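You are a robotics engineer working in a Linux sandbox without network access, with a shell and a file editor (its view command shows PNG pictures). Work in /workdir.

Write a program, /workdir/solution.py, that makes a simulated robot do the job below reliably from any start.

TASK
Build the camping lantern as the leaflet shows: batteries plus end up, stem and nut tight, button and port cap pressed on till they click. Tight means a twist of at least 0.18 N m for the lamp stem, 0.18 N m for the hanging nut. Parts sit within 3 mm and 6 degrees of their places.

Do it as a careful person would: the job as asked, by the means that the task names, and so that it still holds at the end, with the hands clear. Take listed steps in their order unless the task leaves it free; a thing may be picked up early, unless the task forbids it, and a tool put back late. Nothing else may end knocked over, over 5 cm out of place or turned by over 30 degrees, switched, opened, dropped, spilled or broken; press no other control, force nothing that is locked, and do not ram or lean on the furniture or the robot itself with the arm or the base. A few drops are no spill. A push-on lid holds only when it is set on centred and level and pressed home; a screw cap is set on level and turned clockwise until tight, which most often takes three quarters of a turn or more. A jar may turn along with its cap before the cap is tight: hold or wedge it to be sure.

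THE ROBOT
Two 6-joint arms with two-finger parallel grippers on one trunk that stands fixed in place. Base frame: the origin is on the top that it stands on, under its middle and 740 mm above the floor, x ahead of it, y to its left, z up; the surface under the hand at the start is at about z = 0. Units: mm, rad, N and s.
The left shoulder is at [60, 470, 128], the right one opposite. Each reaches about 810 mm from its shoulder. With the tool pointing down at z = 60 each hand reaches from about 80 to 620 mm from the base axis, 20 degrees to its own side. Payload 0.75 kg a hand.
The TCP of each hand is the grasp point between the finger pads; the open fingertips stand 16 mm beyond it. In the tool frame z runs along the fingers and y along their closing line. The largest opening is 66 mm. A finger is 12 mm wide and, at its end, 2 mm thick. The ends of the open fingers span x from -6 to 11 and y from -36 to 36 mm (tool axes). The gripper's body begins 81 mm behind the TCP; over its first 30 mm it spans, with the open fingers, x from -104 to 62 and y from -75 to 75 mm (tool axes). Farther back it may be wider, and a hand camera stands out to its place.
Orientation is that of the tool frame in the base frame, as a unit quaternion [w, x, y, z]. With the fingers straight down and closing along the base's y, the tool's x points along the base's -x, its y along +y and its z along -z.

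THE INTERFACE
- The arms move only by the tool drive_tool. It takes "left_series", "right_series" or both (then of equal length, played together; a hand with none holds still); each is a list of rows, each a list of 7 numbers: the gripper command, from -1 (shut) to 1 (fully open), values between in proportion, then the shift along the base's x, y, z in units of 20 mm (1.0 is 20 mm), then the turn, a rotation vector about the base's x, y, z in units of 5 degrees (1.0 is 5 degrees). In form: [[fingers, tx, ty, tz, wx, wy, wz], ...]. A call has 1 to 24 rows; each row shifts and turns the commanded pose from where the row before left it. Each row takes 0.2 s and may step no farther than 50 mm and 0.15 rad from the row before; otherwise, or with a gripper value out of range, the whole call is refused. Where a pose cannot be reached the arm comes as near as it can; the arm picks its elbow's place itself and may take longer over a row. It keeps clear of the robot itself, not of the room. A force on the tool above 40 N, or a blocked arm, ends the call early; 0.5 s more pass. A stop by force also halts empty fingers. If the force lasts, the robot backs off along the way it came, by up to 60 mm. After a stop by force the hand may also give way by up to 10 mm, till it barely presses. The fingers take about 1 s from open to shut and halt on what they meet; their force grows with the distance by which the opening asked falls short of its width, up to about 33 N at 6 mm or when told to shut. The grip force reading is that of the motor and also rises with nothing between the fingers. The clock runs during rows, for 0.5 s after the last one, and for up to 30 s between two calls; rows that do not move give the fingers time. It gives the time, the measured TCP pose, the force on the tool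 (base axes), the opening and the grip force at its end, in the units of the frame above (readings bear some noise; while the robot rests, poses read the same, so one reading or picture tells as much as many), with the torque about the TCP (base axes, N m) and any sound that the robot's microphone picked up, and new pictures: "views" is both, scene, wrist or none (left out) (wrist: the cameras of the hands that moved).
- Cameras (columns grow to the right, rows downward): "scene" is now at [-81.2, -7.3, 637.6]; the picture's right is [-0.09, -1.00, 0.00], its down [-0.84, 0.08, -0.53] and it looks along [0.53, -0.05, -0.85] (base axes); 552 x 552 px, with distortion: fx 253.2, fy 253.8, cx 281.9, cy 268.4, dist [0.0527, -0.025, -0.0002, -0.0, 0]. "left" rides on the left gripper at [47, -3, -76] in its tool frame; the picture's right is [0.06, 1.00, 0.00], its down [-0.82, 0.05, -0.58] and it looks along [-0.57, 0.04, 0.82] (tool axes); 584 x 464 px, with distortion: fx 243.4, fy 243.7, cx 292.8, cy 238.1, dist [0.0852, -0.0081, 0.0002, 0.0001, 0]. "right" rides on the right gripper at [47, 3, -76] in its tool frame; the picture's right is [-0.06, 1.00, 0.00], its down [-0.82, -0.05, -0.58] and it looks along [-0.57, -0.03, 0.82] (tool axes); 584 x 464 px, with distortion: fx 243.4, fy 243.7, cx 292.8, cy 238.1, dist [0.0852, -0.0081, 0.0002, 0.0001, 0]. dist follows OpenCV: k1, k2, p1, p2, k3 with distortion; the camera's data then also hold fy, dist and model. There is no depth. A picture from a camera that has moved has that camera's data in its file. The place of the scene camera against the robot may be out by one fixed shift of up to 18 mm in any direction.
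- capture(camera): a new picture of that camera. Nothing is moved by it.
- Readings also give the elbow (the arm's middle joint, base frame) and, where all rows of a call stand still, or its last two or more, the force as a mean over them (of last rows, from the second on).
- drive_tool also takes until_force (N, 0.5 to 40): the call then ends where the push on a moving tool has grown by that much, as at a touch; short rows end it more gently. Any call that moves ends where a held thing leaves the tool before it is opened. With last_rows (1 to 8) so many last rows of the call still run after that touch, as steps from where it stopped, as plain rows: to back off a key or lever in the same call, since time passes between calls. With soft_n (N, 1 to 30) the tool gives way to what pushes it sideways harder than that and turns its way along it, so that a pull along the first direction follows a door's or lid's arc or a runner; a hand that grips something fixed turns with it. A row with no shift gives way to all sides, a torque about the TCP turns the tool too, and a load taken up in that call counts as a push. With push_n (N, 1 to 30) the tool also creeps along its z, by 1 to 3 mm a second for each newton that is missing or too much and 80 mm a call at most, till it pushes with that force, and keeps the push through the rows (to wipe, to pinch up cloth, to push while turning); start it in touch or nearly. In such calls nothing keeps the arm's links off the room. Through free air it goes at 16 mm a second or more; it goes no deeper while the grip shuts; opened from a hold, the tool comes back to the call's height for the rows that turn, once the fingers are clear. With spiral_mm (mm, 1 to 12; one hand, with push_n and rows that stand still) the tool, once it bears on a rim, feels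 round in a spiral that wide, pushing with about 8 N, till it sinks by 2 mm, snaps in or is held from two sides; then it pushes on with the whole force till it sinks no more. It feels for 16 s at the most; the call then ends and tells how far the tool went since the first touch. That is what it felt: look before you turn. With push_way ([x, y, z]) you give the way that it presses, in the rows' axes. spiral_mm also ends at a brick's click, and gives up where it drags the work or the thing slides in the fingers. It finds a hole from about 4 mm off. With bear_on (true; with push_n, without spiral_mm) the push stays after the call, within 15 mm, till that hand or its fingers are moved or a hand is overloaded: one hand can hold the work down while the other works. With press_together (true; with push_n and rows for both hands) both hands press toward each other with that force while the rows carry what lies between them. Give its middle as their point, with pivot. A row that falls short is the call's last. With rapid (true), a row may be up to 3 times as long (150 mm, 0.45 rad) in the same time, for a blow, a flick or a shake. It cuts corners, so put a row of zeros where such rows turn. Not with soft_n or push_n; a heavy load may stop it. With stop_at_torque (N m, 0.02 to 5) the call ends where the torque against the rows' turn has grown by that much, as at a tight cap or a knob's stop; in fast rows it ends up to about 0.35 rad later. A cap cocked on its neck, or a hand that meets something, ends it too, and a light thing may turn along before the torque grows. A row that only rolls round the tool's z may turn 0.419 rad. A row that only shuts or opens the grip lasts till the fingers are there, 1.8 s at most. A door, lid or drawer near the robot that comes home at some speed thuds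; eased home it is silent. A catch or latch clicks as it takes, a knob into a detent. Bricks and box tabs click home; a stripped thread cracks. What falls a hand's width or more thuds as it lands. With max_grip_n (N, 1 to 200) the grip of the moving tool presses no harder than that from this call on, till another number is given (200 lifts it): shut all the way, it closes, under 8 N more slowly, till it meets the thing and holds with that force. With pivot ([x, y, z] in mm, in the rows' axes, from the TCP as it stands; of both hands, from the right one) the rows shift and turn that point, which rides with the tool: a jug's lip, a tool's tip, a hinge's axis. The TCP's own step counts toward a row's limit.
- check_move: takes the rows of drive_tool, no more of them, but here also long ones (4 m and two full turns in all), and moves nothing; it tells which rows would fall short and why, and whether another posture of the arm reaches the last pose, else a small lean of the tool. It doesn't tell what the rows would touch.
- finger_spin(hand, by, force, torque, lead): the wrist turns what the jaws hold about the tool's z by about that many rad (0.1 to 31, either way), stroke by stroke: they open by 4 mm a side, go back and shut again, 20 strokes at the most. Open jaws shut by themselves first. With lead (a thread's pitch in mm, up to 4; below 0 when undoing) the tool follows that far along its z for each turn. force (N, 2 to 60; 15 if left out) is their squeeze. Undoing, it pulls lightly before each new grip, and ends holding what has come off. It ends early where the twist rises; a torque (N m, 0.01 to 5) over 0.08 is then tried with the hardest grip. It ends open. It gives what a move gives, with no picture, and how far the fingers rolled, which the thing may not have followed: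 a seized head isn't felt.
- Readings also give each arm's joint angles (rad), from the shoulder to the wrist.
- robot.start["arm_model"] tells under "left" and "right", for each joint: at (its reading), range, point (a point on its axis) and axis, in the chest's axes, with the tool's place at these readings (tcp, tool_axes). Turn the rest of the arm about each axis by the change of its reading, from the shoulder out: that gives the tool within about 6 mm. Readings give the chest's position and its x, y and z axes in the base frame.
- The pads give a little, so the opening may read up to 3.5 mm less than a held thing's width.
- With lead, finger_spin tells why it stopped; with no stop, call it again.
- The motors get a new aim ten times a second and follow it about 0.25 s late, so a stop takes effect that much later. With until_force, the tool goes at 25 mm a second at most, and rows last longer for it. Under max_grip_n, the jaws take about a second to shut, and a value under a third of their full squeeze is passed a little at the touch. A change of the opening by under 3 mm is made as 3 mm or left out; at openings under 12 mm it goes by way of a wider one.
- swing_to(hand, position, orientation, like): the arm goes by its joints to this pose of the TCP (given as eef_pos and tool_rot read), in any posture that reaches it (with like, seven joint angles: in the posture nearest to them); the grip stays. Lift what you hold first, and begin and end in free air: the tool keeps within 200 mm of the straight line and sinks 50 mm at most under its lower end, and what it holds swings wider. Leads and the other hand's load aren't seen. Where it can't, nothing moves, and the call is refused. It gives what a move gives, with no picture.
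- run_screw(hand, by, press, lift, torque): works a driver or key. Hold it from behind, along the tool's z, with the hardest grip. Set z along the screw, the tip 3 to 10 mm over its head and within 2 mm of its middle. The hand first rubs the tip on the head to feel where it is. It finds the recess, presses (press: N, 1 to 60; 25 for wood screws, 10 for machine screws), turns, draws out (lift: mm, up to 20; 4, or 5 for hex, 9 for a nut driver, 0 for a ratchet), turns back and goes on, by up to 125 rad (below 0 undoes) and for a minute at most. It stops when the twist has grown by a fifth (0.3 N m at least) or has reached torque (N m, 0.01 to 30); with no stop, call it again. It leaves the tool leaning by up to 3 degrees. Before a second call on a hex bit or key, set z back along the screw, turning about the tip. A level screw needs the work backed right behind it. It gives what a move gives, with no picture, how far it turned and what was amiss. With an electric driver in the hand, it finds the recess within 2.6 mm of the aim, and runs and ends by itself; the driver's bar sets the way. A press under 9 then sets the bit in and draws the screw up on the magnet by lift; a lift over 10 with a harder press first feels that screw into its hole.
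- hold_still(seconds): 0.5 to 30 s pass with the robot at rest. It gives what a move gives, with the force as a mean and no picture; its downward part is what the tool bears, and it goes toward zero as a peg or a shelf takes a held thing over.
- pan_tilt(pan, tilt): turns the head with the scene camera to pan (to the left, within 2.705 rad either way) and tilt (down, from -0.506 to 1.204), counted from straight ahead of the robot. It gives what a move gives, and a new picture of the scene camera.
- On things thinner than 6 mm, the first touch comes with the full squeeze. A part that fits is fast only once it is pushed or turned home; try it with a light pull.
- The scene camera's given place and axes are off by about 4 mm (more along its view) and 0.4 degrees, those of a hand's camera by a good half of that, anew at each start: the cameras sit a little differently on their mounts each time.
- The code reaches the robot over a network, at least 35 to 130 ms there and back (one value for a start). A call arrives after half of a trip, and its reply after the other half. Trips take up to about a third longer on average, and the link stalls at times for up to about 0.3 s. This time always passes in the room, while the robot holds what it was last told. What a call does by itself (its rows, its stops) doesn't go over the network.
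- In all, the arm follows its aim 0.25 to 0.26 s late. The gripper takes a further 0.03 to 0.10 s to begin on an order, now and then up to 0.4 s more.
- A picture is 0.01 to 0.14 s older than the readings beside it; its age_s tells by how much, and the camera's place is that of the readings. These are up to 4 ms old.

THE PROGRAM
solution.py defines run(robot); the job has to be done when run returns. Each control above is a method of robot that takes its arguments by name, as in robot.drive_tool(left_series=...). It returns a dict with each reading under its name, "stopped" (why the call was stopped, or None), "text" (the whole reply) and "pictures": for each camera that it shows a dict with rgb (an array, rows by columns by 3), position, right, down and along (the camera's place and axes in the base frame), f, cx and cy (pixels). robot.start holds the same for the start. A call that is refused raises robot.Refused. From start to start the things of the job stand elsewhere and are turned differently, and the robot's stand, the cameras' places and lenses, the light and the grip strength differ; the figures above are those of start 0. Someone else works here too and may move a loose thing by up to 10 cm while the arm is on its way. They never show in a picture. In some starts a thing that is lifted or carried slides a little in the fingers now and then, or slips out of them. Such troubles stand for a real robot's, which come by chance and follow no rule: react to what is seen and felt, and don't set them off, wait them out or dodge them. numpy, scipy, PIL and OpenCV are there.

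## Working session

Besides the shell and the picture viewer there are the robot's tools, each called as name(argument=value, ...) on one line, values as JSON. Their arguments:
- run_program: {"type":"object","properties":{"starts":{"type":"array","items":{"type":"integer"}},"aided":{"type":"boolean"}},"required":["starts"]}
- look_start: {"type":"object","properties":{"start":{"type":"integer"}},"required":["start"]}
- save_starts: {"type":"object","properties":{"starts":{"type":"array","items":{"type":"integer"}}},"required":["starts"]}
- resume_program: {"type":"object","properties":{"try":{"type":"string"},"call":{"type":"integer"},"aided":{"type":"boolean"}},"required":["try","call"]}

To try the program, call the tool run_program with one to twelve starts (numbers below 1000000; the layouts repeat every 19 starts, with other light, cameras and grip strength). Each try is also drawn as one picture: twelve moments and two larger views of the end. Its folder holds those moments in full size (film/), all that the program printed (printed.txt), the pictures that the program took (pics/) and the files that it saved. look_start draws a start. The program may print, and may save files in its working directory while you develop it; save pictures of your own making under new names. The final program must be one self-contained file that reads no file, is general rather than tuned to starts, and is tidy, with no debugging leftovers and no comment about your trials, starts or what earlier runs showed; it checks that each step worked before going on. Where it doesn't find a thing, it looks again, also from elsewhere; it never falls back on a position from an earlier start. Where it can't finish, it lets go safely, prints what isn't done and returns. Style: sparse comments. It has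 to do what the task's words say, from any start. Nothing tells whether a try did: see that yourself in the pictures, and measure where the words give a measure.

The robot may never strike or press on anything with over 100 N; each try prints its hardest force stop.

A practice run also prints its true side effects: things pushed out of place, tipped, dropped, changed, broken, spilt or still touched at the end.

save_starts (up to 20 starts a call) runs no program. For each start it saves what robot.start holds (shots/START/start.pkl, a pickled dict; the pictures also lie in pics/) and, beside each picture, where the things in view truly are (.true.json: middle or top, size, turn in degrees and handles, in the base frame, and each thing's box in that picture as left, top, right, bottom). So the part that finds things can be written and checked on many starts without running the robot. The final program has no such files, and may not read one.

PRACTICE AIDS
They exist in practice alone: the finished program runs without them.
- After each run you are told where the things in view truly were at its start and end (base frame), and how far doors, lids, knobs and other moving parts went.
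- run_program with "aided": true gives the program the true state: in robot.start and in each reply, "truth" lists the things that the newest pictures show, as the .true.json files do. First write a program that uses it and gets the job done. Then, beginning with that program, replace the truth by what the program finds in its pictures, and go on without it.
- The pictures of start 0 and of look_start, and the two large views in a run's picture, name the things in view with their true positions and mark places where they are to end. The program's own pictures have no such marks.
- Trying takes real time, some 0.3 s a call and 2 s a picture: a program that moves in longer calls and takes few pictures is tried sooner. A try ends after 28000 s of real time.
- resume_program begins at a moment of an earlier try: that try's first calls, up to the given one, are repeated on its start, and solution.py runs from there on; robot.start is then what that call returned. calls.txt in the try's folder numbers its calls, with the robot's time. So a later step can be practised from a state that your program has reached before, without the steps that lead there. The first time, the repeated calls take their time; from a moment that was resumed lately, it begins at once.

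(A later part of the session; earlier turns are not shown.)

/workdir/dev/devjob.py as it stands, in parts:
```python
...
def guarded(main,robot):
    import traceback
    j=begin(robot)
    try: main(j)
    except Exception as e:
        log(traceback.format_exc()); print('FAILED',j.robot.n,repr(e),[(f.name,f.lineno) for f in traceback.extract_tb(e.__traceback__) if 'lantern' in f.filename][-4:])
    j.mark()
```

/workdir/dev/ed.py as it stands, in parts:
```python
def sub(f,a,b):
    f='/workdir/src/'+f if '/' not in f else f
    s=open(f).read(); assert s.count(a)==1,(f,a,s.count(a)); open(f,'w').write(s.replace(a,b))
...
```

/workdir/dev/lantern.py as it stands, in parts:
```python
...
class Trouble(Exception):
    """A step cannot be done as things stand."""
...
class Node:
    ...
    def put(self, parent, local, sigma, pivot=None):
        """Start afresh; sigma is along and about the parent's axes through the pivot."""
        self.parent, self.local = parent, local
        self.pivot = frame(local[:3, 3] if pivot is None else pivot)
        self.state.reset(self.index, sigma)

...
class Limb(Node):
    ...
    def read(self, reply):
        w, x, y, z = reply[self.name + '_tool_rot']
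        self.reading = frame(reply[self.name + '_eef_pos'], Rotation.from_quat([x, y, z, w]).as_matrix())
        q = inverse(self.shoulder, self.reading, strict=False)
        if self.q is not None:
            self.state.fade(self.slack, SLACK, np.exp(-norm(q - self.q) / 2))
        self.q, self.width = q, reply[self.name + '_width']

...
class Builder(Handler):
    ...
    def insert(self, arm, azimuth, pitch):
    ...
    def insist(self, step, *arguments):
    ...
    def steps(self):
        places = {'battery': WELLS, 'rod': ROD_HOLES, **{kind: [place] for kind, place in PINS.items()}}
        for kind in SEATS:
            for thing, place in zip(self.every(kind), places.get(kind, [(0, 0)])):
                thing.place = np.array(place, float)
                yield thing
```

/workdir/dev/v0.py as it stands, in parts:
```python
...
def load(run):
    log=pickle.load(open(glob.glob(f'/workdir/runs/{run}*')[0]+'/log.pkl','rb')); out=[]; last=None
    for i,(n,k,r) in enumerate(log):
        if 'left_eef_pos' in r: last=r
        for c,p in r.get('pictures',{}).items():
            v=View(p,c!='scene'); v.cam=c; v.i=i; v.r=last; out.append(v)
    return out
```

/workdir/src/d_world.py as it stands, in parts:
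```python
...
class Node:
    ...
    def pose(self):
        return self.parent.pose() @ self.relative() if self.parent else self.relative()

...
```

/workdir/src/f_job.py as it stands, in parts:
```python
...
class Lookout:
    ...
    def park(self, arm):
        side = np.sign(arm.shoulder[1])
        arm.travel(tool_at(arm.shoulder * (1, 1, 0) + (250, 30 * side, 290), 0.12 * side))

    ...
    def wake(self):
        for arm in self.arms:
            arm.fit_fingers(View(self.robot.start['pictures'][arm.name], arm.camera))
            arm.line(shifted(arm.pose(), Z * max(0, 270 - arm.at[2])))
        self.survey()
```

```bash
cd /workdir && cat src/f_job.py src/g_skills.py src/h_build.py
```

```text
# ---------------------------------------------------------------- looking

KINDS = ['leaflet', 'base', 'hood', 'cover', 'rack', 'stem', *['rod'] * 4, 'reflector', 'diffuser', *['battery'] * 4, 'seal',
         'nut', 'button', 'cap', 'globe']


class Lookout:
    """The robot with its cameras, and what it knows of the table."""

    def __init__(self, robot):
        self.robot, self.world = robot, World()
        self.arms = [Arm(self, name) for name in ('left', 'right')]
        self.scene = Camera(self.world.state, None, camera_frame(robot.start['pictures']['scene']),
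                            np.array([10, 10, 10, 0.5 * DEG, 0.5 * DEG, 0.5 * DEG]))
        self.things = [self.world.add(kind) for kind in KINDS]
        self.base, self.rack = self.one('base'), self.one('rack')

    def every(self, kind):
        return [t for t in self.things if t.kind == kind]

    def one(self, kind):
        return self.every(kind)[0]

    def other(self, arm):
        return self.arms[arm is self.arms[0]]

    def wall(self):
        leaflet = self.one('leaflet')
        T = upright(*leaflet.at, bearing(leaflet.pose()[:3, 0])) if leaflet.known else upright(480, 0)
        return carry(T, grid([215], range(-800, 800, 30), range(0, 450, 30)))

    def call(self, name, **arguments):
        reply = getattr(self.robot, name)(**arguments)
        if 'left_eef_pos' in reply:
            for arm in self.arms:
                arm.read(reply)
        return reply

    def picture(self, arm=None):
        """A new view from an arm's camera or from the scene camera."""
        name = arm.name if arm else 'scene'
        view = View(self.call('capture', camera=name)['pictures'][name], arm.camera if arm else self.scene)
        for a in self.arms:
            a.mask(view)
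        if not arm:
            for points in FIXTURES:
                view.cover(points, 3)
        return view

    def turn_head(self, pan, tilt):
        T = camera_frame(self.call('pan_tilt', pan=pan, tilt=tilt)['pictures']['scene'])
        self.scene.local, self.scene.pivot = T, frame(T[:3, 3])
        self.world.state.loosen(self.scene.index, np.array([2, 2, 2, 0.2 * DEG, 0.2 * DEG, 0.2 * DEG]))

    def park(self, arm):
        side = np.sign(arm.shoulder[1])
        arm.travel(tool_at(arm.shoulder * (1, 1, 0) + (250, 30 * side, 290), 0.12 * side))

    def look(self, arm=None, first=None):
        """Take a picture and follow every thing in it. Returns the view and, by thing, whether it was seen."""
        view, seen = self.picture(arm), {}
        for thing in sorted(self.things, key=lambda t: t is not first):
            if thing.known and (not arm or norm(thing.middle - arm.camera.at) < 420):
                seen[thing] = self.world.fit(view, thing)
        return view, seen

    def find_rack(self, view):
        """The rack is told from its rods and stem, which then stand where it holds them."""
        self.rack.shape = SHAPES['full rack']
        found = self.world.search(view, self.rack, standing('full rack'))
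        self.rack.shape = SHAPES['rack']
        for thing, place in zip(self.every('stem') + self.every('rod'), [(0, 0)] + SOCKETS):
            tilt = 0.015 * (thing.kind == 'rod')
            thing.put(self.rack, upright(*place, RACK_BOARD[5]), np.array([1.5, 1.5, 0, tilt, tilt, 0]))
            thing.known = found
        return found

    def find(self, view, thing, near=None, within=np.inf):
        if thing is self.rack:
            return self.find_rack(view)
        ways = [standing(thing.kind)] + [lying(thing.kind)] * (thing.kind == 'nut')
        return bool(thing.shape.skin) and any(self.world.search(view, thing, w, near, within) for w in ways[::-1])

    def follow(self, arm, thing):
        """Make sure that the hand camera sees the thing where it is thought to be."""
        view, seen = self.look(arm, thing)
        if not seen.get(thing):
            was, thing.known = thing.at, False
            if not self.find(view, thing, was, 170) or norm(thing.at - was) > 12:
                raise Trouble(f'the {thing.kind} is not where it was')

    def survey(self):
        """Clear the arms away and look over the table for whatever is missing."""
        for arm in self.arms:
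            self.park(arm)
        for pan, tilt in ((0, 1.08), (0.45, 1.0), (-0.45, 1.0)):
            self.turn_head(pan, tilt)
            view, seen = self.look()
            for thing in self.things:
                if not thing.known:
                    self.find(view, thing)
            if all(thing.known for thing in self.things):
                break

    def wake(self):
        for arm in self.arms:
            arm.fit_fingers(View(self.robot.start['pictures'][arm.name], arm.camera))
            arm.line(shifted(arm.pose(), Z * max(0, 270 - arm.at[2])))
        self.survey()


# ---------------------------------------------------------------- handling

GRIPS = {  # height on the thing's axis, width there, squeeze
    'base': (80, 8, 200), 'button': (14, 25, 25), 'cap': (14, 18, 10), 'battery': (43, 26, 20), 'cover': (38, 50, 25),
    'stem': (63, 25, 25), 'seal': (10.5, 60, 3), 'diffuser': (66, 36, 12), 'globe': (94, 56, 15), 'rod': (145, 6, 200),
    'reflector': (19.5, 29, 20), 'hood': (36, 44, 25), 'nut': (13, 33, 25)}


class Handler(Lookout):
    """Taking things up and setting them down."""

    def aim(self, arm, point, rise, pitch, width, ignore=(), turns=range(-135, 136, 15)):
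        """The cost and azimuth of the best way to bring the grip down to the point from rise above it."""
        cloud, best = arm.obstacles(ignore, alone=True), (np.inf, None)
        for turn in sorted(turns, key=abs):
            azimuth = arm.outward(point) + turn * DEG
            path = [arm.joints(tool_at(point + Z * h, azimuth, pitch)) for h in np.linspace(0, rise, int(rise / 25) + 2)]
            cost = abs(turn) / 150 + abs(pitch)
            if cost < best[0] and all(q is not None for q in path):
                gap = min(arm.clearance(q, cloud, width) for q in path)
                if gap > 2:
                    best = min(best, (cost + 20 / min(gap, 25), azimuth), key=lambda b: b[0])
        return best

    def pick(self, arm, thing, azimuth, pitch):
        height, width, force = GRIPS[thing.kind]
        clear = thing.shape.height - height + 10

        def above(rise):
            centred = level(azimuth) * PAD[0] * (thing.kind in ('stem', 'nut'))
            return tool_at(carry(thing.pose(), Z * height) + Z * rise - centred, azimuth, pitch)
        arm.jaws = 1.0
        arm.travel(above(clear + 45))
        self.follow(arm, thing)
        arm.line(above(clear + 8))
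        self.follow(arm, thing)
        arm.jaws = min((width + 16) / 33 - 1, 1)
        arm.line(above(4), rest=3)
        self.look(arm, thing)
        arm.settle(above(0), within=0.7)
        arm.set_jaws(width - 6 if thing.kind == 'seal' else 0, force)
        if abs(arm.width + 1.5 - width) > 5:
            raise Trouble(f'the {thing.kind} is not in the grip')
        thing.pass_to(arm, np.array([0.3, 2, 0.3, 0.01, 0.01, 0.01]), PAD)
        thing.pin(Z * height, arm, Y, 0, 0.3)
        arm.load = thing

    def holding(self, arm, foot, azimuth, pitch):
        """The tool pose that stands the held thing upright with its foot at the given point."""
        held, R = arm.load.relative(), heading(azimuth, pitch)
        R = rot(np.cross(R @ held[:3, 2], Z)) @ R
        return frame(foot - R @ held[:3, 3], R)

    def foot(self, thing):
        return carry(inv(self.base.pose()), thing.at)

    def lower(self, arm, place, bottom, step, azimuth, pitch):
        """Feed the held thing down over a place on the base. False if something stops it above the bottom."""
        strain = 0
        while (foot := self.foot(arm.load))[2] > bottom + 0.5:
            down = np.clip(foot[2] - bottom, 1.5, 2.5 if strain else step)
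            goal = np.r_[foot[:2] + 0.65 * (place - foot[:2]), foot[2] - down]
            arm.line(self.holding(arm, carry(self.base.pose(), goal), azimuth, pitch))
            sunk = foot[2] - self.foot(arm.load)[2]
            strain = 0 if sunk > 0.4 * down else strain + down - sunk
            if strain > 7:
                self.call('drive_tool', **{arm.name + '_series': [[arm.jaws, 0, 0, strain / 20, 0, 0, 0]]})
                return False
        return True

    def lift(self, arm, rise):
        arm.line(shifted(arm.pose(), Z * rise))

    def release(self, arm, parent, spare=12):
        arm.set_jaws(arm.width + spare)
        arm.load.pass_to(parent, np.array([1, 1, 1, 0.02, 0.02, 0]))
        arm.load = None

    def post(self, arm, point, work):
        """Put the idle hand where it sees the point from the side, clear of the other hand's poses of work."""
        worker, best, chosen = self.other(arm), np.inf, None
        cloud = np.vstack([arm.obstacles()] + [worker.cloud(inverse(worker.shoulder, T, False)) for T in work])
        for distance, pitch, turn in itertools.product((170, 200, 240), range(70, 0, -10), range(-60, 61, 20)):
            R = heading(arm.outward(point) + turn * DEG, pitch * DEG)
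            T = frame(point - R @ (arm.camera.relative()[:3, 3] + distance * unit(Z - 0.3 * X)), R)
            q = arm.joints(T)
            cost = abs(turn) / 6 + abs(pitch - 55) + distance / 2 + 25 * abs(R[:, 1] @ work[0][:3, 0])
            if cost < best and q is not None and q[4] > 0.35 and T[2, 3] > 50 and arm.clearance(q, cloud, 66) > 25:
                best, chosen = cost, T
        if chosen is None:
            return self.park(arm)
        arm.jaws = 1.0
        arm.travel(chosen)

    def calibrate(self, arm):
        """Look at the base from several sides, which shows the errors of the arm's joints."""
        for turn, height in ((0, 200), (-70, 150), (70, 150)):
            point = self.base.at + Z * height
            point = point - 40 * level(arm.outward(point) + turn * DEG)
            for pitch in np.arange(0, 60, 10) * DEG:
                cost, azimuth = self.aim(arm, point, 0, pitch, 66, turns=[turn])
                if azimuth is not None:
                    arm.travel(tool_at(point, azimuth, pitch))
                    self.follow(arm, self.base)
                    break


# ---------------------------------------------------------------- building

SEATS = {  # heights of a part's foot: where it is level with the top of what it goes on, where fits begin, and home
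    'button': (48, [48], 43), 'cap': (48, [48], 43), 'battery': (40, [40], 11.5), 'cover': (100, [80], 42),
    'stem': (100, [100], 97), 'seal': (225, [88], 73), 'diffuser': (225, [168], 88), 'globe': (225, [88], 77),
    'rod': (72, [40], 25), 'reflector': (225, [225, 177], 171), 'hood': (225, [208], 180), 'nut': (225, [225], 222)}
PITCHES = {'stem': [0], 'nut': [0], 'seal': [50], 'button': [0, 10, 20], 'cap': [0, 10, 20]}


class Builder(Handler):
    """The steps of the leaflet."""

    def spot(self, thing, z):
        return carry(self.base.pose(), (*thing.place, z))

    def plan(self, thing):
        (height, width, _), (top, _, home) = GRIPS[thing.kind], SEATS[thing.kind]
        best, chosen = np.inf, None
        for pitch, arm in itertools.product(np.multiply(PITCHES.get(thing.kind, range(0, 41, 10)), DEG), self.arms):
            first, take = self.aim(arm, carry(thing.pose(), Z * height), thing.shape.height - height + 55, pitch,
                                   min(width + 16, 66), [thing])
            if first + pitch < best:
                second, give = self.aim(arm, self.spot(thing, home + height), top - home + 20, pitch, min(width + 12, 66), [thing])
                if first + second < best:
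                    best, chosen = first + second, (arm, take, give, pitch)
        if not chosen:
            raise Trouble(f'no way to grip the {thing.kind}')
        return chosen

    def compare(self, arm):
        self.look(arm, self.base)
        self.look(self.other(arm), self.base)

    def insert(self, arm, azimuth, pitch):
        thing = arm.load
        top, fits, home = SEATS[thing.kind]

        def at(z):
            return self.holding(arm, self.spot(thing, z), azimuth, pitch)
        self.post(self.other(arm), self.spot(thing, 0.8 * fits[0]), [at(z) for z in np.linspace(home, top + 30, 6)])
        arm.travel(at(top + 20))
        self.compare(arm)
        for fit in fits:
            self.lower(arm, thing.place, fit + 10, 12, azimuth, pitch)
            for attempt in range(4):
                self.compare(arm)
                if self.lower(arm, thing.place, max(fit - 4, home), 2, azimuth, pitch) or self.foot(thing)[2] < fit - 2.5:
                    break
                self.look(self.other(arm), self.base)
                arm.line(at(self.foot(thing)[2] + 7))
            else:
                raise Trouble(f'the {thing.kind} does not go on')
        self.lower(arm, thing.place, home - 12 * (thing.kind != 'seal'), 6, azimuth, pitch)
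        self.compare(arm)

    def press(self, arm, thing, azimuth):
        arm.set_jaws(0)
        arm.settle(tool_at(self.spot(thing, 74), azimuth, 0), within=1)
        reply = arm.drive([], rest=10, push_n=28, push_way=[0, 0, -1])
        self.lift(arm, 40)

    def brace(self, arm, work):
        """Hold the base down with the idle hand's fingertips, clear of the other hand's poses of work."""
        worker, best, chosen = self.other(arm), -np.inf, None
        fixed = arm.obstacles([self.base], alone=True)
        moving = np.vstack([worker.cloud(inverse(worker.shoulder, T, False)) for T in work])
        for side, pitch, turn, roll in itertools.product(range(4), (30, 40, 50, 60), range(-60, 61, 20), (0, -1, 1)):
            point = carry(self.base.pose(), (58 + 3 * (side == 3)) * level(side * PI / 2) + Z * DECK)
            R = heading(arm.outward(point) + turn * DEG, pitch * DEG) @ rot(Z * roll * PI / 2)
            T = frame(point - R @ (5, 0, 16), R)
            q = arm.joints(T)
            if q is not None and q[4] > 0.35 and arm.joints(shifted(T, Z * 15 - 30 * R[:, 2])) is not None:
                merit = min(arm.clearance(q, fixed, 0), 6) * 5 - abs(turn) / 20 - pitch / 20 + 30
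                if merit > best and (merit := merit - max(30 - arm.clearance(q, moving, 0), 0)) > best:
                    best, chosen = merit, T
        arm.jaws = -1.0
        arm.travel(shifted(chosen, Z * 15 - 30 * chosen[:3, 2]))
        arm.line(shifted(chosen, Z * 8))
        arm.settle(shifted(chosen, Z * 5), within=1)
        arm.drive([], rest=8, push_n=12, push_way=[0, 0, -1], bear_on=True)

    def screw(self, arm):
        thing, helper = arm.load, self.other(arm)
        self.brace(helper, [arm.pose() @ upright(0, 0, 10, a) for a in np.arange(0, 2 * PI, 0.4)])
        thing.pass_to(self.base, np.array([1, 1, 5, 0.02, 0.02, 0]))
        arm.load = None
        for _ in range(4):
            reply = self.call('finger_spin', hand=arm.name, by=12, force=20, torque=0.26, lead=1.5)
            print(carry(inv(self.base.pose()), arm.at), reply[arm.name + '_torque'], arm.q / DEG, arm.width)
            arm.jaws = arm.width / 33 - 1
            self.look(arm, thing)
            if reply['stopped']:
                break
        helper.line(shifted(helper.pose(), Z * 20 - 30 * helper.pose()[:3, 2]))

    def install(self, thing):
        arm, take, give, pitch = self.plan(thing)
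        if norm((self.other(arm).at - thing.at)[:2]) < 250:
            self.park(self.other(arm))
        self.pick(arm, thing, take, pitch)
        self.lift(arm, 60)
        self.look(arm, thing)
        self.insert(arm, give, pitch)
        if thing.kind in ('stem', 'nut'):
            self.screw(arm)
        else:
            self.release(arm, self.base)
        self.lift(arm, 40)
        self.compare(arm)
        if thing.kind in PINS:
            self.press(arm, thing, give)

    def insist(self, step, *arguments):
        for attempt in range(4, -1, -1):
            try:
                return step(*arguments)
            except Trouble:
                if not attempt or any(arm.load for arm in self.arms):
                    raise
                if not all(thing.known for thing in self.things):
                    self.survey()

    def steps(self):
        places = {'battery': WELLS, 'rod': ROD_HOLES, **{kind: [place] for kind, place in PINS.items()}}
        for kind in SEATS:
            for thing, place in zip(self.every(kind), places.get(kind, [(0, 0)])):
                thing.place = np.array(place, float)
                yield thing
```

```bash
cd /workdir && cat dev/devjob.py dev/see.py dev/survall.py dev/ed.py dev/dbg.py build.py; ls runs; ls runs/020* | head -30
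```

```text
from dbg import *
import time,os,lantern
def log(*a,loud=False,**k):
    with open('log.txt','a') as f: print(*a,file=f,**k)
    if loud: print(*a,**k)
class Tap:
    """logs calls; pictures go to png files"""
    def __init__(s,robot,n=0): s.r=robot; s.start=robot.start; s.log=[('start',{},robot.start)]; s.Refused=robot.Refused; s.n=n; s.last=robot.start
    def __getattr__(s,n):
        if n.startswith('__'): raise AttributeError(n)
        def f(**k):
            s.n+=1; r=getattr(s.r,n)(**k)
            if n=='capture': s.pic=r['pictures'][k['camera']]
            else:
                s.last=r
                with open('moves.pkl','ab') as f: pickle.dump((s.n,n,k,{a:b for a,b in r.items() if a not in('pictures',)}),f)
                extra={a:b for a,b in r.items() if not a.startswith(('left','right','chest','head','pictures','text')) and a!='t' and b}
                extra.pop('stops so far',0)
                if extra: log(' ',s.n,n,' '.join(f'{a}: {str(b)[:110]}' for a,b in extra.items() if not a.startswith('stopped ')),loud=True)
            return r
        return f
def show(seen): return ' '.join(f"{'' if ok else '!'}{t.kind[:4]}:{t.support:.2f},{t.surprise:.0f}" for t,ok in seen.items() if ok is not None)
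Top=getattr(lantern,'Builder',None) or Handler
class Dev(Top):
    verbose=0
    def __getstate__(s): return {k:v for k,v in s.__dict__.items() if k!='robot'}
    def picture(s,arm=None):
        v=super().picture(arm); os.makedirs('st',exist_ok=True); p=dict(s.robot.pic); p['rgb']=cv2.imencode('.png',p['rgb'])[1]
        pickle.dump((s,arm and arm.name,p),open(f'st/{s.robot.n:04d}.pkl','wb')); return v
    def look(s,arm=None,*a,**k):
        v,seen=super().look(arm,*a,**k)
        log(' ',s.robot.n,'look',arm.name[0] if arm else 's',show(dict(list(seen.items())[:3])),' '.join('!'+t.kind[:4] for t,ok in list(seen.items())[3:] if ok is False),*[(s.foot(x.load).round(1),round(lean(x.load.pose())/DEG,1),seen.get(x.load),x.width) for x in s.arms if x.load])
        return v,seen
    def mark(s,tag=''):
        pickle.dump(s,open(f'mark{s.robot.n}.pkl','wb')); print('MARK',s.robot.n,tag)
    def say(s,arm,tag,goal=None):
        r=s.robot.last; o=''
        if tag=='dn': print('(%.1f %.1f %.1f F%.0f)'%(*(s.foot(arm.load)-(*goal,0)),r[arm.name+'_ft_force'][2]),end=''); return
        if arm.load:
            B=inv(s.base.pose())@arm.load.pose(); p=B[:3,3].copy()
            if goal is not None: p[:2]-=goal[:2]
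            o='foot %s tilt %.1f'%(p.round(1),lean(B)/DEG)
        print(' ',s.robot.n,tag,o,'w %.1f'%arm.width,'F',r[arm.name+'_ft_force'],r['stopped'] or '',r.get('sound') or r.get('sounds') or '')
def begin(robot): return Dev(Tap(robot))
def resume(robot,run,n):
    j=pickle.load(open(glob.glob(f'/workdir/runs/{run}*/mark{n}.pkl')[0],'rb')); j.robot=Tap(robot,n)
    for t in j.things: t.shape=SHAPES[t.kind]
    for a in j.arms:
        if 'left_eef_pos' in robot.start: a.read(robot.start)
    return j
def moment(run,n):
    """the job before a picture, and the view"""
    j,name,p=pickle.load(open(min(glob.glob(f'/workdir/runs/{run}*/st/*.pkl'),key=lambda f:abs(int(f[-8:-4])-n)),'rb')); p['rgb']=cv2.imdecode(p['rgb'],1)
    for t in j.things: t.shape=SHAPES[t.kind]
    class R:
        def capture(s,camera): return {'pictures':{camera:p}}
    j.robot=R(); j.__class__=Top; arm=name and j.arms[name=='right']
    return j,arm
Shape.__reduce__=lambda s:(int,())
_line=Arm.line
def line(s,T,*a,**k):
    r=_line(s,T,*a,**k); j=s.job
    if s.load and s.load is not j.base and getattr(s.load,'place',None) is not None:
        f=j.foot(s.load)-(*s.load.place,0)
        if norm(f[:2])<30: log('(%.1f %.1f %.1f F%.0f)'%(*f,r[s.name+'_ft_force'][2]),end='')
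    return r
Arm.line=line
def wrapm(name,loud,after=None):
    if not hasattr(Top,name): return
    def f(s,*a,**k):
        d=' '.join(x.kind if isinstance(x,Thing) else x.name[0] if isinstance(x,Arm) else '%.0f'%(x/DEG) if isinstance(x,float) and name=='pick' else '' for x in a)
        log('\n%d %s %s'%(s.robot.n,name,d))
        try: r=getattr(Top,name)(s,*a,**k)
        except Trouble as e: log(s.robot.n,name,d,'TROUBLE',e,loud=not getattr(e,'told',0)); e.told=1; raise
        log(s.robot.n,name,' '.join(d.split()),after(s,r,*a,**k) if after else '',loud=loud); return r
    setattr(Dev,name,f)
wrapm('pick',1,lambda s,r,arm,t,*a,**k:'w%.1f'%arm.width)
wrapm('lower',0,lambda s,r,*a,**k:r)
wrapm('install',1,lambda s,r,t,*a,**k:'%s tilt %.1f'%((s.foot(t)-(*t.place,0)).round(1),lean(t.pose())/DEG))
for n in ('post','brace','park','release'): wrapm(n,0)
def guarded(main,robot):
    import traceback
    j=begin(robot)
    try: main(j)
    except Exception as e:
        log(traceback.format_exc()); print('FAILED',j.robot.n,repr(e),[(f.name,f.lineno) for f in traceback.extract_tb(e.__traceback__) if 'lantern' in f.filename][-4:])
    j.mark()
"""see.py RUN [kind] n n n : overlays after the look"""
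from devjob import *
cv2.imwrite('/workdir/v/z.png',np.zeros((8,8,3),np.uint8)); run=sys.argv[1]; a=sys.argv[2:]; kind=None; dots=True; ims=[]
for n in a:
    if n=='raw': dots=False; continue
    if n=='dots': dots=True; continue
    if n=='all': kind=None; continue
    if not n.isdigit(): kind=n; continue
    j,arm=moment(run,int(n)); v,seen=j.look(arm)
    if kind:
        k,*pad=kind.split(':'); t=min(j.every(k),key=lambda t:min(norm(t.middle-x.at) for x in j.arms) if t.known else 1e9)
        im=zoom(j.world,v,t,size=340,pad=float(pad[0]) if pad else 1.5,dots=dots)
    else: im=overlay(j.world,v,1 if len(a)>2 else 2,flip=bool(arm),mask=False,things=None if dots else [Thing(Filter(),'cap')])
    cv2.putText(im,n,(4,16),0,.55,(0,255,255),2); ims.append(im)
tile(ims,min(len(ims),4 if kind else 2))
from devjob import *
from surv import setup
ims=[]
for d in sorted(sum([glob.glob(f'/workdir/runs/{r}_start*') for r in sys.argv[1:]],[])):
    s=int(d.split('start')[1])
    if os.path.exists(d+'/log.pkl'): j,v=setup(d.split('/')[-1])
    else: j,_=moment(d.split('/')[-1],0); v=j.picture()
    tr=sum([json.load(open(f))['things'] for f in glob.glob(f'/workdir/shots/{s%19}/pics/*.true.json')],[]); bad=[]
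    for t in j.things:
        t.known or j.find(v,t); key={'diffuser':'tube','reflector':'disc'}.get(t.kind,t.kind); c=[x['centre'] for x in tr if x['name'].endswith(key)]
        if c and t.known and (e:=norm(np.array(c)-t.middle,axis=1).min())>22:
            bad.append((t.kind,round(e)))
            if t.kind!='rod': ims.append(zoom(j.world,v,t.parent or t,size=300,pad=1.5))
    print(s,'BAD',bad,[t.kind for t in j.things if not t.known],[(t.kind,round(float(t.score),2)) for t in j.things if getattr(t,'score',1)<.6])
if ims: tile(ims,4)
def sub(f,a,b):
    f='/workdir/src/'+f if '/' not in f else f
    s=open(f).read(); assert s.count(a)==1,(f,a,s.count(a)); open(f,'w').write(s.replace(a,b))
def cut(f,a,b,new):
    """replace from the start of a up to (not including) b"""
    f='/workdir/src/'+f if '/' not in f else f
    s=open(f).read(); assert s.count(a)==1,(f,a,s.count(a)); i=s.index(a); j=s.index(b,i+1) if b else len(s); open(f,'w').write(s[:i]+new+s[j:])
import sys,glob,pickle,json
from lantern import *
np.set_printoptions(suppress=True,linewidth=220,precision=2,legacy='1.25')
def loadlog(run): return pickle.load(open(glob.glob(f'/workdir/runs/{run}*')[0]+'/log.pkl','rb'))
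def overlay(world,view,z=2,things=None,flip=True,mask=True):
    im=np.clip(view.rgb[...,::-1],0,255).astype(np.uint8).copy()
    if mask: im[view.usable==0]=(im[view.usable==0]*.7+(50,0,0)).astype(np.uint8)
    im=cv2.resize(im,None,fx=z,fy=z,interpolation=cv2.INTER_CUBIC)
    for t in (things or world.things):
        if t.known:
            p,_=world.outline(view,t,t.pose())
            for u in view.project(carry(t.pose(),p)): cv2.circle(im,tuple(np.round(((u+.5)*z-.5)*8).astype(int)),6,(255,0,255),-1,cv2.LINE_AA,3)
    return np.ascontiguousarray(im[::-1,::-1]) if flip else im
def tile(ims,cols,f='/workdir/v/z.png'):
    h=max(i.shape[0] for i in ims); w=max(i.shape[1] for i in ims)
    ims=[cv2.copyMakeBorder(i,0,h-i.shape[0],0,w-i.shape[1],0) for i in ims]
    while len(ims)%cols: ims.append(ims[0]*0)
    cv2.imwrite(f,np.vstack([np.hstack(ims[i:i+cols]) for i in range(0,len(ims),cols)]))
def zoom(world,view,t,size=440,pad=1.15,dots=True):
    uv=view.project(carry(t.pose(),t.shape.cloud)); c=(uv.max(0)+uv.min(0))/2; h=(uv.max(0)-uv.min(0)).max()/2*pad+3; z=size/2/h
    s=1 if view.camera.parent is None else -1
    M=np.array([[s*z,0,size/2-s*z*c[0]],[0,s*z,size/2-s*z*c[1]]])
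    im=cv2.warpAffine((255*(np.clip(view.rgb[...,::-1],0,255)/255)**.8).astype(np.uint8),M,(size,size),flags=cv2.INTER_CUBIC)
    if dots:
        p,_=world.outline(view,t,t.pose())
        for u in view.project(carry(t.pose(),p))@M[:,:2].T+M[:,2]: cv2.circle(im,tuple(np.round(u*8).astype(int)),8,(255,0,255),-1,cv2.LINE_AA,3)
    return im
def plot(panels,f='/workdir/v/z.png',w=1200,h=190):
    out=[]; cols=[(200,0,0),(0,0,220),(0,150,0),(0,0,0),(200,0,200),(0,160,200)]
    for ys in panels:
        im=np.full((h,w,3),255,np.uint8); lo=min(np.min(y) for y in ys); hi=max(np.max(y) for y in ys)+1e-6; n=max(len(y) for y in ys)
        st=10**np.floor(np.log10((hi-lo)/1.5)); 
        for g in np.arange(np.ceil(lo/st),hi/st)*st:
            v=int(h-8-(g-lo)/(hi-lo)*(h-16)); cv2.line(im,(40,v),(w,v),(225,225,225)); cv2.putText(im,'%g'%round(g,3),(0,v+3),0,.35,(0,0,0))
        for y,c in zip(ys,cols):
            p=np.c_[45+np.arange(len(y))*(w-50)/n,h-8-(np.array(y)-lo)/(hi-lo)*(h-16)].astype(np.int32); cv2.polylines(im,[p],False,c,1,cv2.LINE_AA)
            for q in p: cv2.circle(im,tuple(map(int,q)),2,c,-1)
        im[-1]=0; out.append(im)
    cv2.imwrite(f,np.vstack(out))
def scatter(sets,lim,size=400):
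    im=np.full((size,size,3),255,np.uint8); cols=[(200,0,0),(0,0,220),(0,150,0)]
    for g in np.arange(-4,4.1,.25):
        u=int(size/2+g/lim*size/2); c=(0,0,0) if g==0 else (190,)*3 if g%1==0 else (232,)*3; cv2.line(im,(u,0),(u,size),c); cv2.line(im,(0,u),(size,u),c)
    cv2.line(im,(0,size),(size,0),(150,)*3)
    for (x,y),c in zip(sets,cols):
        for a,b in zip(x,y): cv2.circle(im,(int(size/2+a/lim*size/2),int(size/2-b/lim*size/2)),2,c,-1)
    return im
import glob
src=''.join(open(f).read() for f in sorted(glob.glob('/workdir/src/*.py'))).rstrip()+'\n'
open('/workdir/dev/lantern.py','w').write(src)
print(src.count('\n'),'lines')
002_start1
003_start0
004_start0
005_start2
006_start2
007_start0
007_start1
007_start2
007_start3
007_start4
007_start5
007_start6
007_start7
007_start8
007_start9
008_start1
009_start1
010_start1
011_start1
012_start1
013_start1
014_start1
015_start1
016_start1
017_start1
018_start1
019_start1
020_start1
calls.txt
film
film.png
log.txt
mark207.pkl
moves.pkl
pics
printed.txt
solution.py
st
```

View /workdir/start0/pics/000_scene.png

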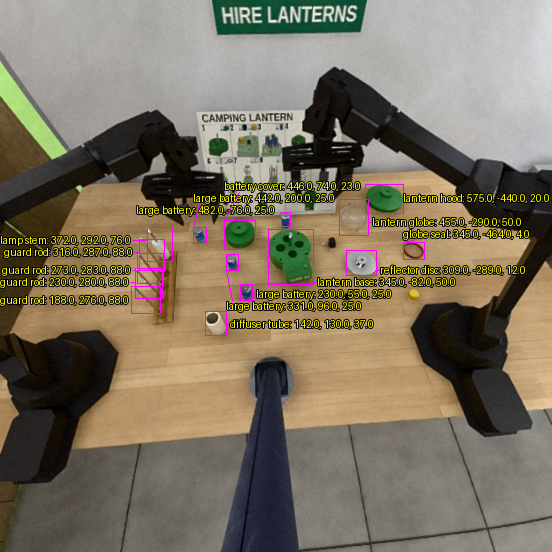

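```bash
cd /workdir && cat > /tmp/e.py <<'E'
import sys; sys.path.insert(0,'/workdir/dev')
from ed import *
sub('f_job.py',"""            for arm in self.arms:
                arm.read(reply)
        return reply
""","""            for arm in self.arms:
                arm.read(reply)
        for arm in self.arms:
            if arm.load and arm.width < 0.5 * arm.held_width:
                thing, arm.load, arm.lag = arm.load, None, np.zeros(6)
                thing.put(None, thing.pose(), np.zeros(6))
                thing.known = False
                raise Trouble(f'the {thing.kind} slipped out of the fingers')
        return reply
""")
sub('g_skills.py',"        arm.load = thing\n","        arm.load, arm.held_width = thing, arm.width\n")
E
python /tmp/e.py && python build.py && cat > solution.py <<'E'
import sys; sys.path.insert(0,'/workdir/dev')
from devjob import *
def main(j):
    j.wake()
    for a in j.arms: j.insist(j.calibrate,a); j.park(a)
    for t in j.steps():
        if t.kind in ('button','cap','battery'): continue
        if t.kind=='nut': break
        j.insist(j.install,t)
def run(robot): guarded(main,robot)
E
```

```text
1281 lines
```

run_program(starts=[1])

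```text
start 1: the program ran to its end; ended at 272 s after 153 calls; force stops 0; side effects: none; picture: runs/021_start1/film.png
truly, at the start (base frame, mm): lantern base middle [188.0, -11.0, 50.0], turned -43.0 degrees; large battery middle [328.0, -215.0, 25.0], turned -156.0 degrees; guard rod middle [320.0, 348.0, 88.0], turned -80.0 degrees; large battery middle [122.0, 197.0, 25.0], turned 13.0 degrees; guard rod middle [362.0, 356.0, 88.0], turned -80.0 degrees; large battery middle [290.0, 272.0, 25.0], turned -177.0 degrees; guard rod middle [405.0, 364.0, 88.0], turned -80.0 degrees; large battery middle [348.0, 287.0, 25.0], turned -30.0 degrees; guard rod middle [447.0, 372.0, 88.0], turned -80.0 degrees; battery cover middle [393.0, 185.0, 23.0], turned -19.0 degrees; diffuser tube middle [106.0, 257.0, 37.0], turned 58.0 degrees; globe seal middle [443.0, -160.0, 4.0], turned 2.0 degrees; lantern globe middle [572.0, -185.0, 50.0], turned -9.0 degrees; reflector disc middle [372.0, -8.0, 12.0], turned -151.0 degrees; lantern hood middle [597.0, -352.0, 20.0], turned 158.0 degrees; lamp stem middle [502.0, 382.0, 76.0], turned -80.0 degrees
truly, at the end (base frame, mm): lantern base middle [188.0, -11.0, 50.0], turned -43.0 degrees; large battery middle [328.0, -215.0, 25.0], turned -156.0 degrees; guard rod middle [318.0, 348.0, 88.0], turned -78.0 degrees; large battery middle [122.0, 197.0, 25.0], turned 13.0 degrees; guard rod middle [361.0, 357.0, 88.0], turned -78.0 degrees; large battery middle [290.0, 272.0, 25.0], turned -177.0 degrees; guard rod middle [403.0, 366.0, 88.0], turned -78.0 degrees; large battery middle [348.0, 287.0, 25.0], turned -30.0 degrees; guard rod middle [445.0, 375.0, 88.0], turned -78.0 degrees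; battery cover middle [202.0, 4.0, 65.0], turned -59.0 degrees; diffuser tube middle [106.0, 257.0, 37.0], turned 58.0 degrees; globe seal middle [443.0, -160.0, 4.0], turned 2.0 degrees; lantern globe middle [572.0, -185.0, 50.0], turned -9.0 degrees; reflector disc middle [372.0, -8.0, 12.0], turned -151.0 degrees; lantern hood middle [597.0, -352.0, 20.0], turned 158.0 degrees; lamp stem middle [398.0, 459.0, 13.0], turned -122.0 degrees
40 pick l cover -41 0 w48.8
  41 drive_tool stopped: stopped in row 7 (left hand): the held thing left the tool; the commanded pose is now the measured one
41 install cover TROUBLE the cover slipped out of the fingers
54 pick l cover -43 0 w48.5
  55 drive_tool stopped: stopped in row 7 (left hand): the held thing left the tool; the commanded pose is now the measured one
55 install cover TROUBLE the cover slipped out of the fingers
69 pick l cover -43 0 w47.8
104 install cover [ 0.2 -0.3 42.2] tilt 0.5
113 pick l stem 48 0 w24.8
  114 drive_tool stopped: stopped in row 6 (left hand): the held thing left the tool; the commanded pose is now the measured one
114 install stem TROUBLE the stem slipped out of the fingers
  122 drive_tool heard: thud
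123 pick l stem 28 0 TROUBLE the stem is not where it was
133 pick l stem 28 0 TROUBLE the stem is not where it was
143 pick l stem 28 0 TROUBLE the stem is not where it was
153 pick l stem 28 0 TROUBLE the stem is not where it was
FAILED 153 Trouble('the stem is not where it was') [('insist', 1269), ('install', 1253), ('pick', 1080), ('follow', 1025)]
MARK 153
```

```bash
cd /workdir && cat > dev/mv.py <<'E'
"""mv.py RUN a b : the moves"""
from dbg import *
def moves(run):
    f=open(glob.glob(f'/workdir/runs/{run}*/moves.pkl')[0],'rb'); out=[]
    while 1:
        try: out.append(pickle.load(f))
        except EOFError: return out
if __name__=='__main__':
  for n,name,k,r in moves(sys.argv[1]):
    if int(sys.argv[2])<=n<=int(sys.argv[3]):
        for h in ('left','right'):
            if h+'_series' in k or k.get('hand')==h:
                rows=np.array(k.get(h+'_series',[[0]*7]))
                print(n,name[:6],h[0],'t%.0f'%r['t'],len(rows),'j%.2f'%rows[-1,0],(rows[:,1:4].sum(0)*20).round(1),{a:b for a,b in k.items() if 'series' not in a and a!='hand'} or '',r[h+'_eef_pos'],'w',r[h+'_width'],'g',r[h+'_finger_force'],'F',r[h+'_ft_force'],*(['T',r[h+'_torque']] if len(sys.argv)>4 else []),(r['stopped'] or '')[:60],r.get('heard') or '')
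E
cd dev; python mv.py 021 38 42; python mv.py 021 53 56; python mv.py 021 68 74; python mv.py 021 111 116; python mv.py 020 200 207
```

```text
38 drive_ l t85 4 j1.00 [-0.3 -1.7  0.9]  [394.1, 182.6, 46.0] w 66.0 g 0.0 F [-9.6, 8.5, -0.5]  
39 drive_ l t86 4 j1.00 [ 0.4 -1.1  0.7]  [394.3, 181.3, 46.7] w 66.0 g 0.0 F [-9.0, 7.9, -0.2]  
40 drive_ l t88 4 j-1.00 [0. 0. 0.] {'max_grip_n': 25} [394.4, 181.2, 46.7] w 48.8 g 22.7 F [-7.1, 6.9, 0.7]  
41 drive_ l t91 7 j-1.00 [-0.2  0.4 67.3]  [395.0, 181.6, 103.9] w 15.3 g 0.1 F [0.9, 0.3, -1.0] stopped in row 7 (left hand): the held thing left the tool;  
42 drive_ l t96 23 j-1.00 [-83.5 321.5 195.7]  [315.5, 500.4, 302.8] w 0.0 g 25.6 F [8.9, 0.5, 5.2]  
53 drive_ l t111 4 j1.00 [ 0.8  0.5 -0.8]  [377.2, 174.6, 46.3] w 65.7 g 0.0 F [1.2, -1.7, 4.8]  
54 drive_ l t113 4 j-1.00 [0. 0. 0.] {'max_grip_n': 25} [377.6, 175.0, 46.2] w 48.5 g 22.7 F [-2.1, 1.6, 4.6]  
55 drive_ l t116 7 j-1.00 [ 1.9 -1.5 70.6]  [378.0, 176.0, 101.7] w 0.0 g 25.5 F [3.7, -3.5, 1.8] stopped in row 7 (left hand): the held thing left the tool;  
56 drive_ l t120 21 j-1.00 [-65.9 327.5 197.9]  [315.5, 500.7, 303.5] w 0.0 g 25.8 F [9.2, 0.2, 7.9]  
68 drive_ l t136 4 j1.00 [-0.4 -0.6 -0.1]  [373.1, 179.7, 46.3] w 66.0 g 0.0 F [-8.3, 6.9, 0.0]  
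69 drive_ l t138 4 j-1.00 [0. 0. 0.] {'max_grip_n': 25} [373.6, 180.1, 46.3] w 47.8 g 22.6 F [-9.8, 8.6, 0.2]  
70 drive_ l t140 7 j-1.00 [-0.6  0.8 67.8]  [372.6, 181.2, 102.0] w 47.8 g 22.5 F [-0.3, 0.5, -8.8]  
72 drive_ r t146 24 j1.00 [  28.8  292.7 -120.4]  [345.0, -204.6, 181.8] w 66.0 g 0.1 F [1.3, 3.0, 3.4]  
73 drive_ r t149 11 j1.00 [-203.4  124.6  -68.5]  [141.9, -80.9, 114.5] w 66.0 g 0.1 F [-1.6, -0.3, 3.9]  
74 drive_ l t153 16 j-1.00 [-173.9 -181.6   62.7]  [202.2, -4.3, 173.0] w 47.8 g 23.0 F [2.6, -9.6, 3.9]  
111 drive_ l t196 4 j0.24 [ 0.8 -2.4 -5.9]  [500.9, 380.7, 82.2] w 40.8 g 0.0 F [1.1, -1.3, 4.0]  
112 drive_ l t197 4 j0.24 [ 0.4  0.6 -1. ]  [500.8, 379.5, 80.9] w 40.8 g 0.1 F [-0.6, -0.3, 4.3]  
113 drive_ l t199 4 j-1.00 [0. 0. 0.] {'max_grip_n': 25} [500.6, 379.4, 80.2] w 24.8 g 22.6 F [-5.9, 0.5, 1.5]  
114 drive_ l t201 7 j-1.00 [ 1.  -0.1 71.6]  [499.4, 380.8, 128.1] w 4.5 g 32.9 F [-3.0, 1.1, -0.6] stopped in row 6 (left hand): the held thing left the tool;  
115 drive_ l t205 16 j-1.00 [-186.9  122.4  173.9]  [318.7, 502.5, 305.3] w 4.5 g 32.7 F [7.9, 0.2, 4.3]  
116 drive_ r t210 24 j1.00 [ 225.3 -366.8  126.5]  [367.6, -444.2, 236.2] w 66.0 g 0.1 F [1.9, 0.2, -5.6]  
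200 drive_ l t304 4 j1.00 [-0.1 -0.7  0.5]  [394.8, 182.1, 45.8] w 65.8 g 0.0 F [-2.4, 1.2, 3.5]  
201 drive_ l t306 4 j1.00 [ 2.2 -2.6  3.2]  [395.0, 180.9, 45.8] w 65.8 g 0.1 F [-8.4, 9.5, 0.4]  
202 drive_ l t307 4 j1.00 [2.  0.5 8.8]  [395.1, 180.9, 46.4] w 65.8 g 0.0 F [-3.4, 1.6, -6.4]  
203 drive_ l t309 4 j-1.00 [0. 0. 0.] {'max_grip_n': 25} [395.3, 180.7, 46.6] w 48.8 g 22.6 F [0.1, -0.3, -0.4]  
204 drive_ l t311 7 j-1.00 [-1.2  1.2 60.8]  [395.5, 181.1, 102.3] w 48.8 g 22.3 F [-0.9, -0.3, -8.7]  
206 drive_ r t314 12 j1.00 [-35.9 -57.7  10.9]  [143.1, -80.0, 114.3] w 65.7 g 0.1 F [-0.2, 2.1, -3.6]  
207 drive_ l t317 16 j-1.00 [-197.9 -181.9   63. ]  [392.5, 175.0, 172.1] w 0.0 g 25.9 F [4.9, -4.2, 2.8] stopped in row 4 (left hand): the held thing left the tool;  
```

View /workdir/runs/021_start1/film.png

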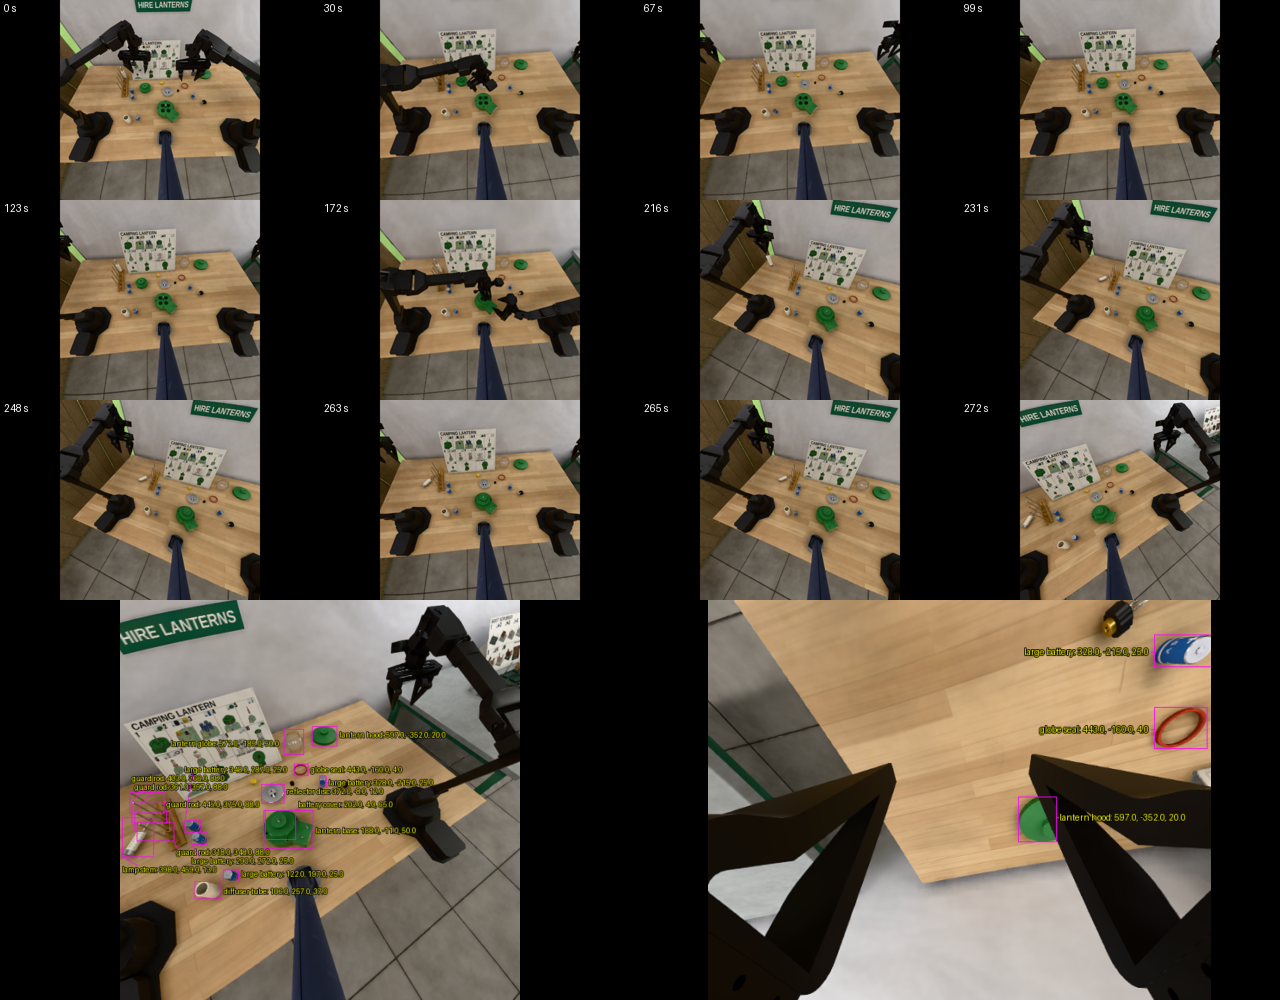

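run_program(starts=[20,39])

```text
start 20: the program ran to its end; ended at 493 s after 279 calls; force stops 0; side effects: none; picture: runs/022_start20/film.png
truly, at the start (base frame, mm): lantern base middle [188.0, -11.0, 50.0], turned -43.0 degrees; large battery middle [328.0, -215.0, 25.0], turned -156.0 degrees; guard rod middle [320.0, 348.0, 88.0], turned -80.0 degrees; large battery middle [122.0, 197.0, 25.0], turned 13.0 degrees; guard rod middle [362.0, 356.0, 88.0], turned -80.0 degrees; large battery middle [290.0, 272.0, 25.0], turned -177.0 degrees; guard rod middle [405.0, 364.0, 88.0], turned -80.0 degrees; large battery middle [348.0, 287.0, 25.0], turned -30.0 degrees; guard rod middle [447.0, 372.0, 88.0], turned -80.0 degrees; battery cover middle [393.0, 185.0, 23.0], turned -19.0 degrees; diffuser tube middle [106.0, 257.0, 37.0], turned 58.0 degrees; globe seal middle [443.0, -160.0, 4.0], turned 2.0 degrees; lantern globe middle [572.0, -185.0, 50.0], turned -9.0 degrees; reflector disc middle [372.0, -8.0, 12.0], turned -151.0 degrees; lantern hood middle [597.0, -352.0, 20.0], turned 158.0 degrees; lamp stem middle [502.0, 382.0, 76.0], turned -80.0 degrees
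truly, at the end (base frame, mm): lantern base middle [190.0, -10.0, 50.0], turned -41.0 degrees; large battery middle [328.0, -215.0, 25.0], turned -156.0 degrees; guard rod middle [320.0, 348.0, 88.0], turned -79.0 degrees; large battery middle [122.0, 197.0, 25.0], turned 13.0 degrees; guard rod middle [362.0, 356.0, 88.0], turned -79.0 degrees; large battery middle [290.0, 272.0, 25.0], turned -177.0 degrees; guard rod middle [404.0, 364.0, 88.0], turned -79.0 degrees; large battery middle [348.0, 287.0, 25.0], turned -30.0 degrees; guard rod middle [446.0, 372.0, 88.0], turned -79.0 degrees; battery cover middle [203.0, 5.0, 65.0], turned -52.0 degrees; diffuser tube middle [202.0, 6.0, 125.0], turned 62.0 degrees; globe seal middle [444.0, -160.0, 4.0], turned -2.0 degrees; lantern globe middle [572.0, -187.0, 50.0], turned 0.0 degrees; reflector disc middle [372.0, -8.0, 12.0], turned -151.0 degrees; lantern hood middle [597.0, -352.0, 20.0], turned 158.0 degrees; lamp stem middle [203.0, 5.0, 161.0], turned 10.0 degrees
35 pick l cover -41 0 w48.7
68 install cover [-0.4  0.8 42. ] tilt 0.2
80 pick l stem 48 0 w24.9
  107 finger_spin stopped: the arm has no room for the strokes fingers rolled: 2.67 strokes: 5
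[  1.98  -0.76 163.21] [-0.25, 0.19, 0.06] [-73.66  28.07  61.68   0.98  91.06 175.26] 24.9
112 install stem [ 0.7 -0.  92.1] tilt 1.3
126 pick r seal 54 50 TROUBLE the seal is not in the grip
138 pick r seal 54 50 w53.8
175 install seal [ 1.2 -0.5 70.6] tilt 0.5
188 pick l diffuser -78 10 w34.4
238 install diffuser [-0.3  1.1 80.9] tilt 0.1
243 pick r globe 28 20 TROUBLE the globe is not where it was
253 pick r globe 28 20 TROUBLE the globe is not where it was
260 pick r globe 28 20 TROUBLE the globe is not where it was
270 pick r globe 28 20 TROUBLE the globe is not where it was
279 pick r globe 28 20 TROUBLE the globe is not where it was
FAILED 279 Trouble('the globe is not where it was') [('insist', 1269), ('install', 1253), ('pick', 1082), ('follow', 1025)]
MARK 279

start 39: the program ran to its end; ended at 157 s after 83 calls; force stops 0; side effects: none; picture: runs/022_start39/film.png
truly, at the start (base frame, mm): lantern base middle [188.0, -11.0, 50.0], turned -43.0 degrees; large battery middle [328.0, -215.0, 25.0], turned -156.0 degrees; guard rod middle [320.0, 348.0, 88.0], turned -80.0 degrees; large battery middle [122.0, 197.0, 25.0], turned 13.0 degrees; guard rod middle [362.0, 356.0, 88.0], turned -80.0 degrees; large battery middle [290.0, 272.0, 25.0], turned -177.0 degrees; guard rod middle [405.0, 364.0, 88.0], turned -80.0 degrees; large battery middle [348.0, 287.0, 25.0], turned -30.0 degrees; guard rod middle [447.0, 372.0, 88.0], turned -80.0 degrees; battery cover middle [393.0, 185.0, 23.0], turned -19.0 degrees; diffuser tube middle [106.0, 257.0, 37.0], turned 58.0 degrees; globe seal middle [443.0, -160.0, 4.0], turned 2.0 degrees; lantern globe middle [572.0, -185.0, 50.0], turned -9.0 degrees; reflector disc middle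 [372.0, -8.0, 12.0], turned -151.0 degrees; lantern hood middle [597.0, -352.0, 20.0], turned 158.0 degrees; lamp stem middle [502.0, 382.0, 76.0], turned -80.0 degrees
truly, at the end (base frame, mm): lantern base middle [170.0, -75.0, 50.0], turned -41.0 degrees; large battery middle [328.0, -215.0, 25.0], turned -156.0 degrees; guard rod middle [320.0, 348.0, 88.0], turned -80.0 degrees; large battery middle [122.0, 197.0, 25.0], turned 13.0 degrees; guard rod middle [362.0, 356.0, 88.0], turned -80.0 degrees; large battery middle [290.0, 272.0, 25.0], turned -177.0 degrees; guard rod middle [405.0, 364.0, 88.0], turned -80.0 degrees; large battery middle [348.0, 287.0, 25.0], turned -30.0 degrees; guard rod middle [447.0, 372.0, 88.0], turned -80.0 degrees; battery cover middle [183.0, -59.0, 65.0], turned -57.0 degrees; diffuser tube middle [106.0, 257.0, 37.0], turned 58.0 degrees; globe seal middle [443.0, -160.0, 4.0], turned 2.0 degrees; lantern globe middle [572.0, -185.0, 50.0], turned -9.0 degrees; reflector disc middle [372.0, -8.0, 12.0], turned -151.0 degrees; lantern hood middle [597.0, -352.0, 20.0], turned 158.0 degrees; lamp stem middle [502.0, 382.0, 76.0], turned -80.0 degrees
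47 pick l cover -41 0 w48.5
83 install cover [ 0.2  0.8 41.8] tilt 0.2
83 install stem TROUBLE no way to grip the stem
83 install stem TROUBLE no way to grip the stem
83 install stem TROUBLE no way to grip the stem
83 install stem TROUBLE no way to grip the stem
83 install stem TROUBLE no way to grip the stem
FAILED 83 Trouble('no way to grip the stem') [('insist', 1269), ('install', 1250), ('plan', 1180)]
MARK 83
```

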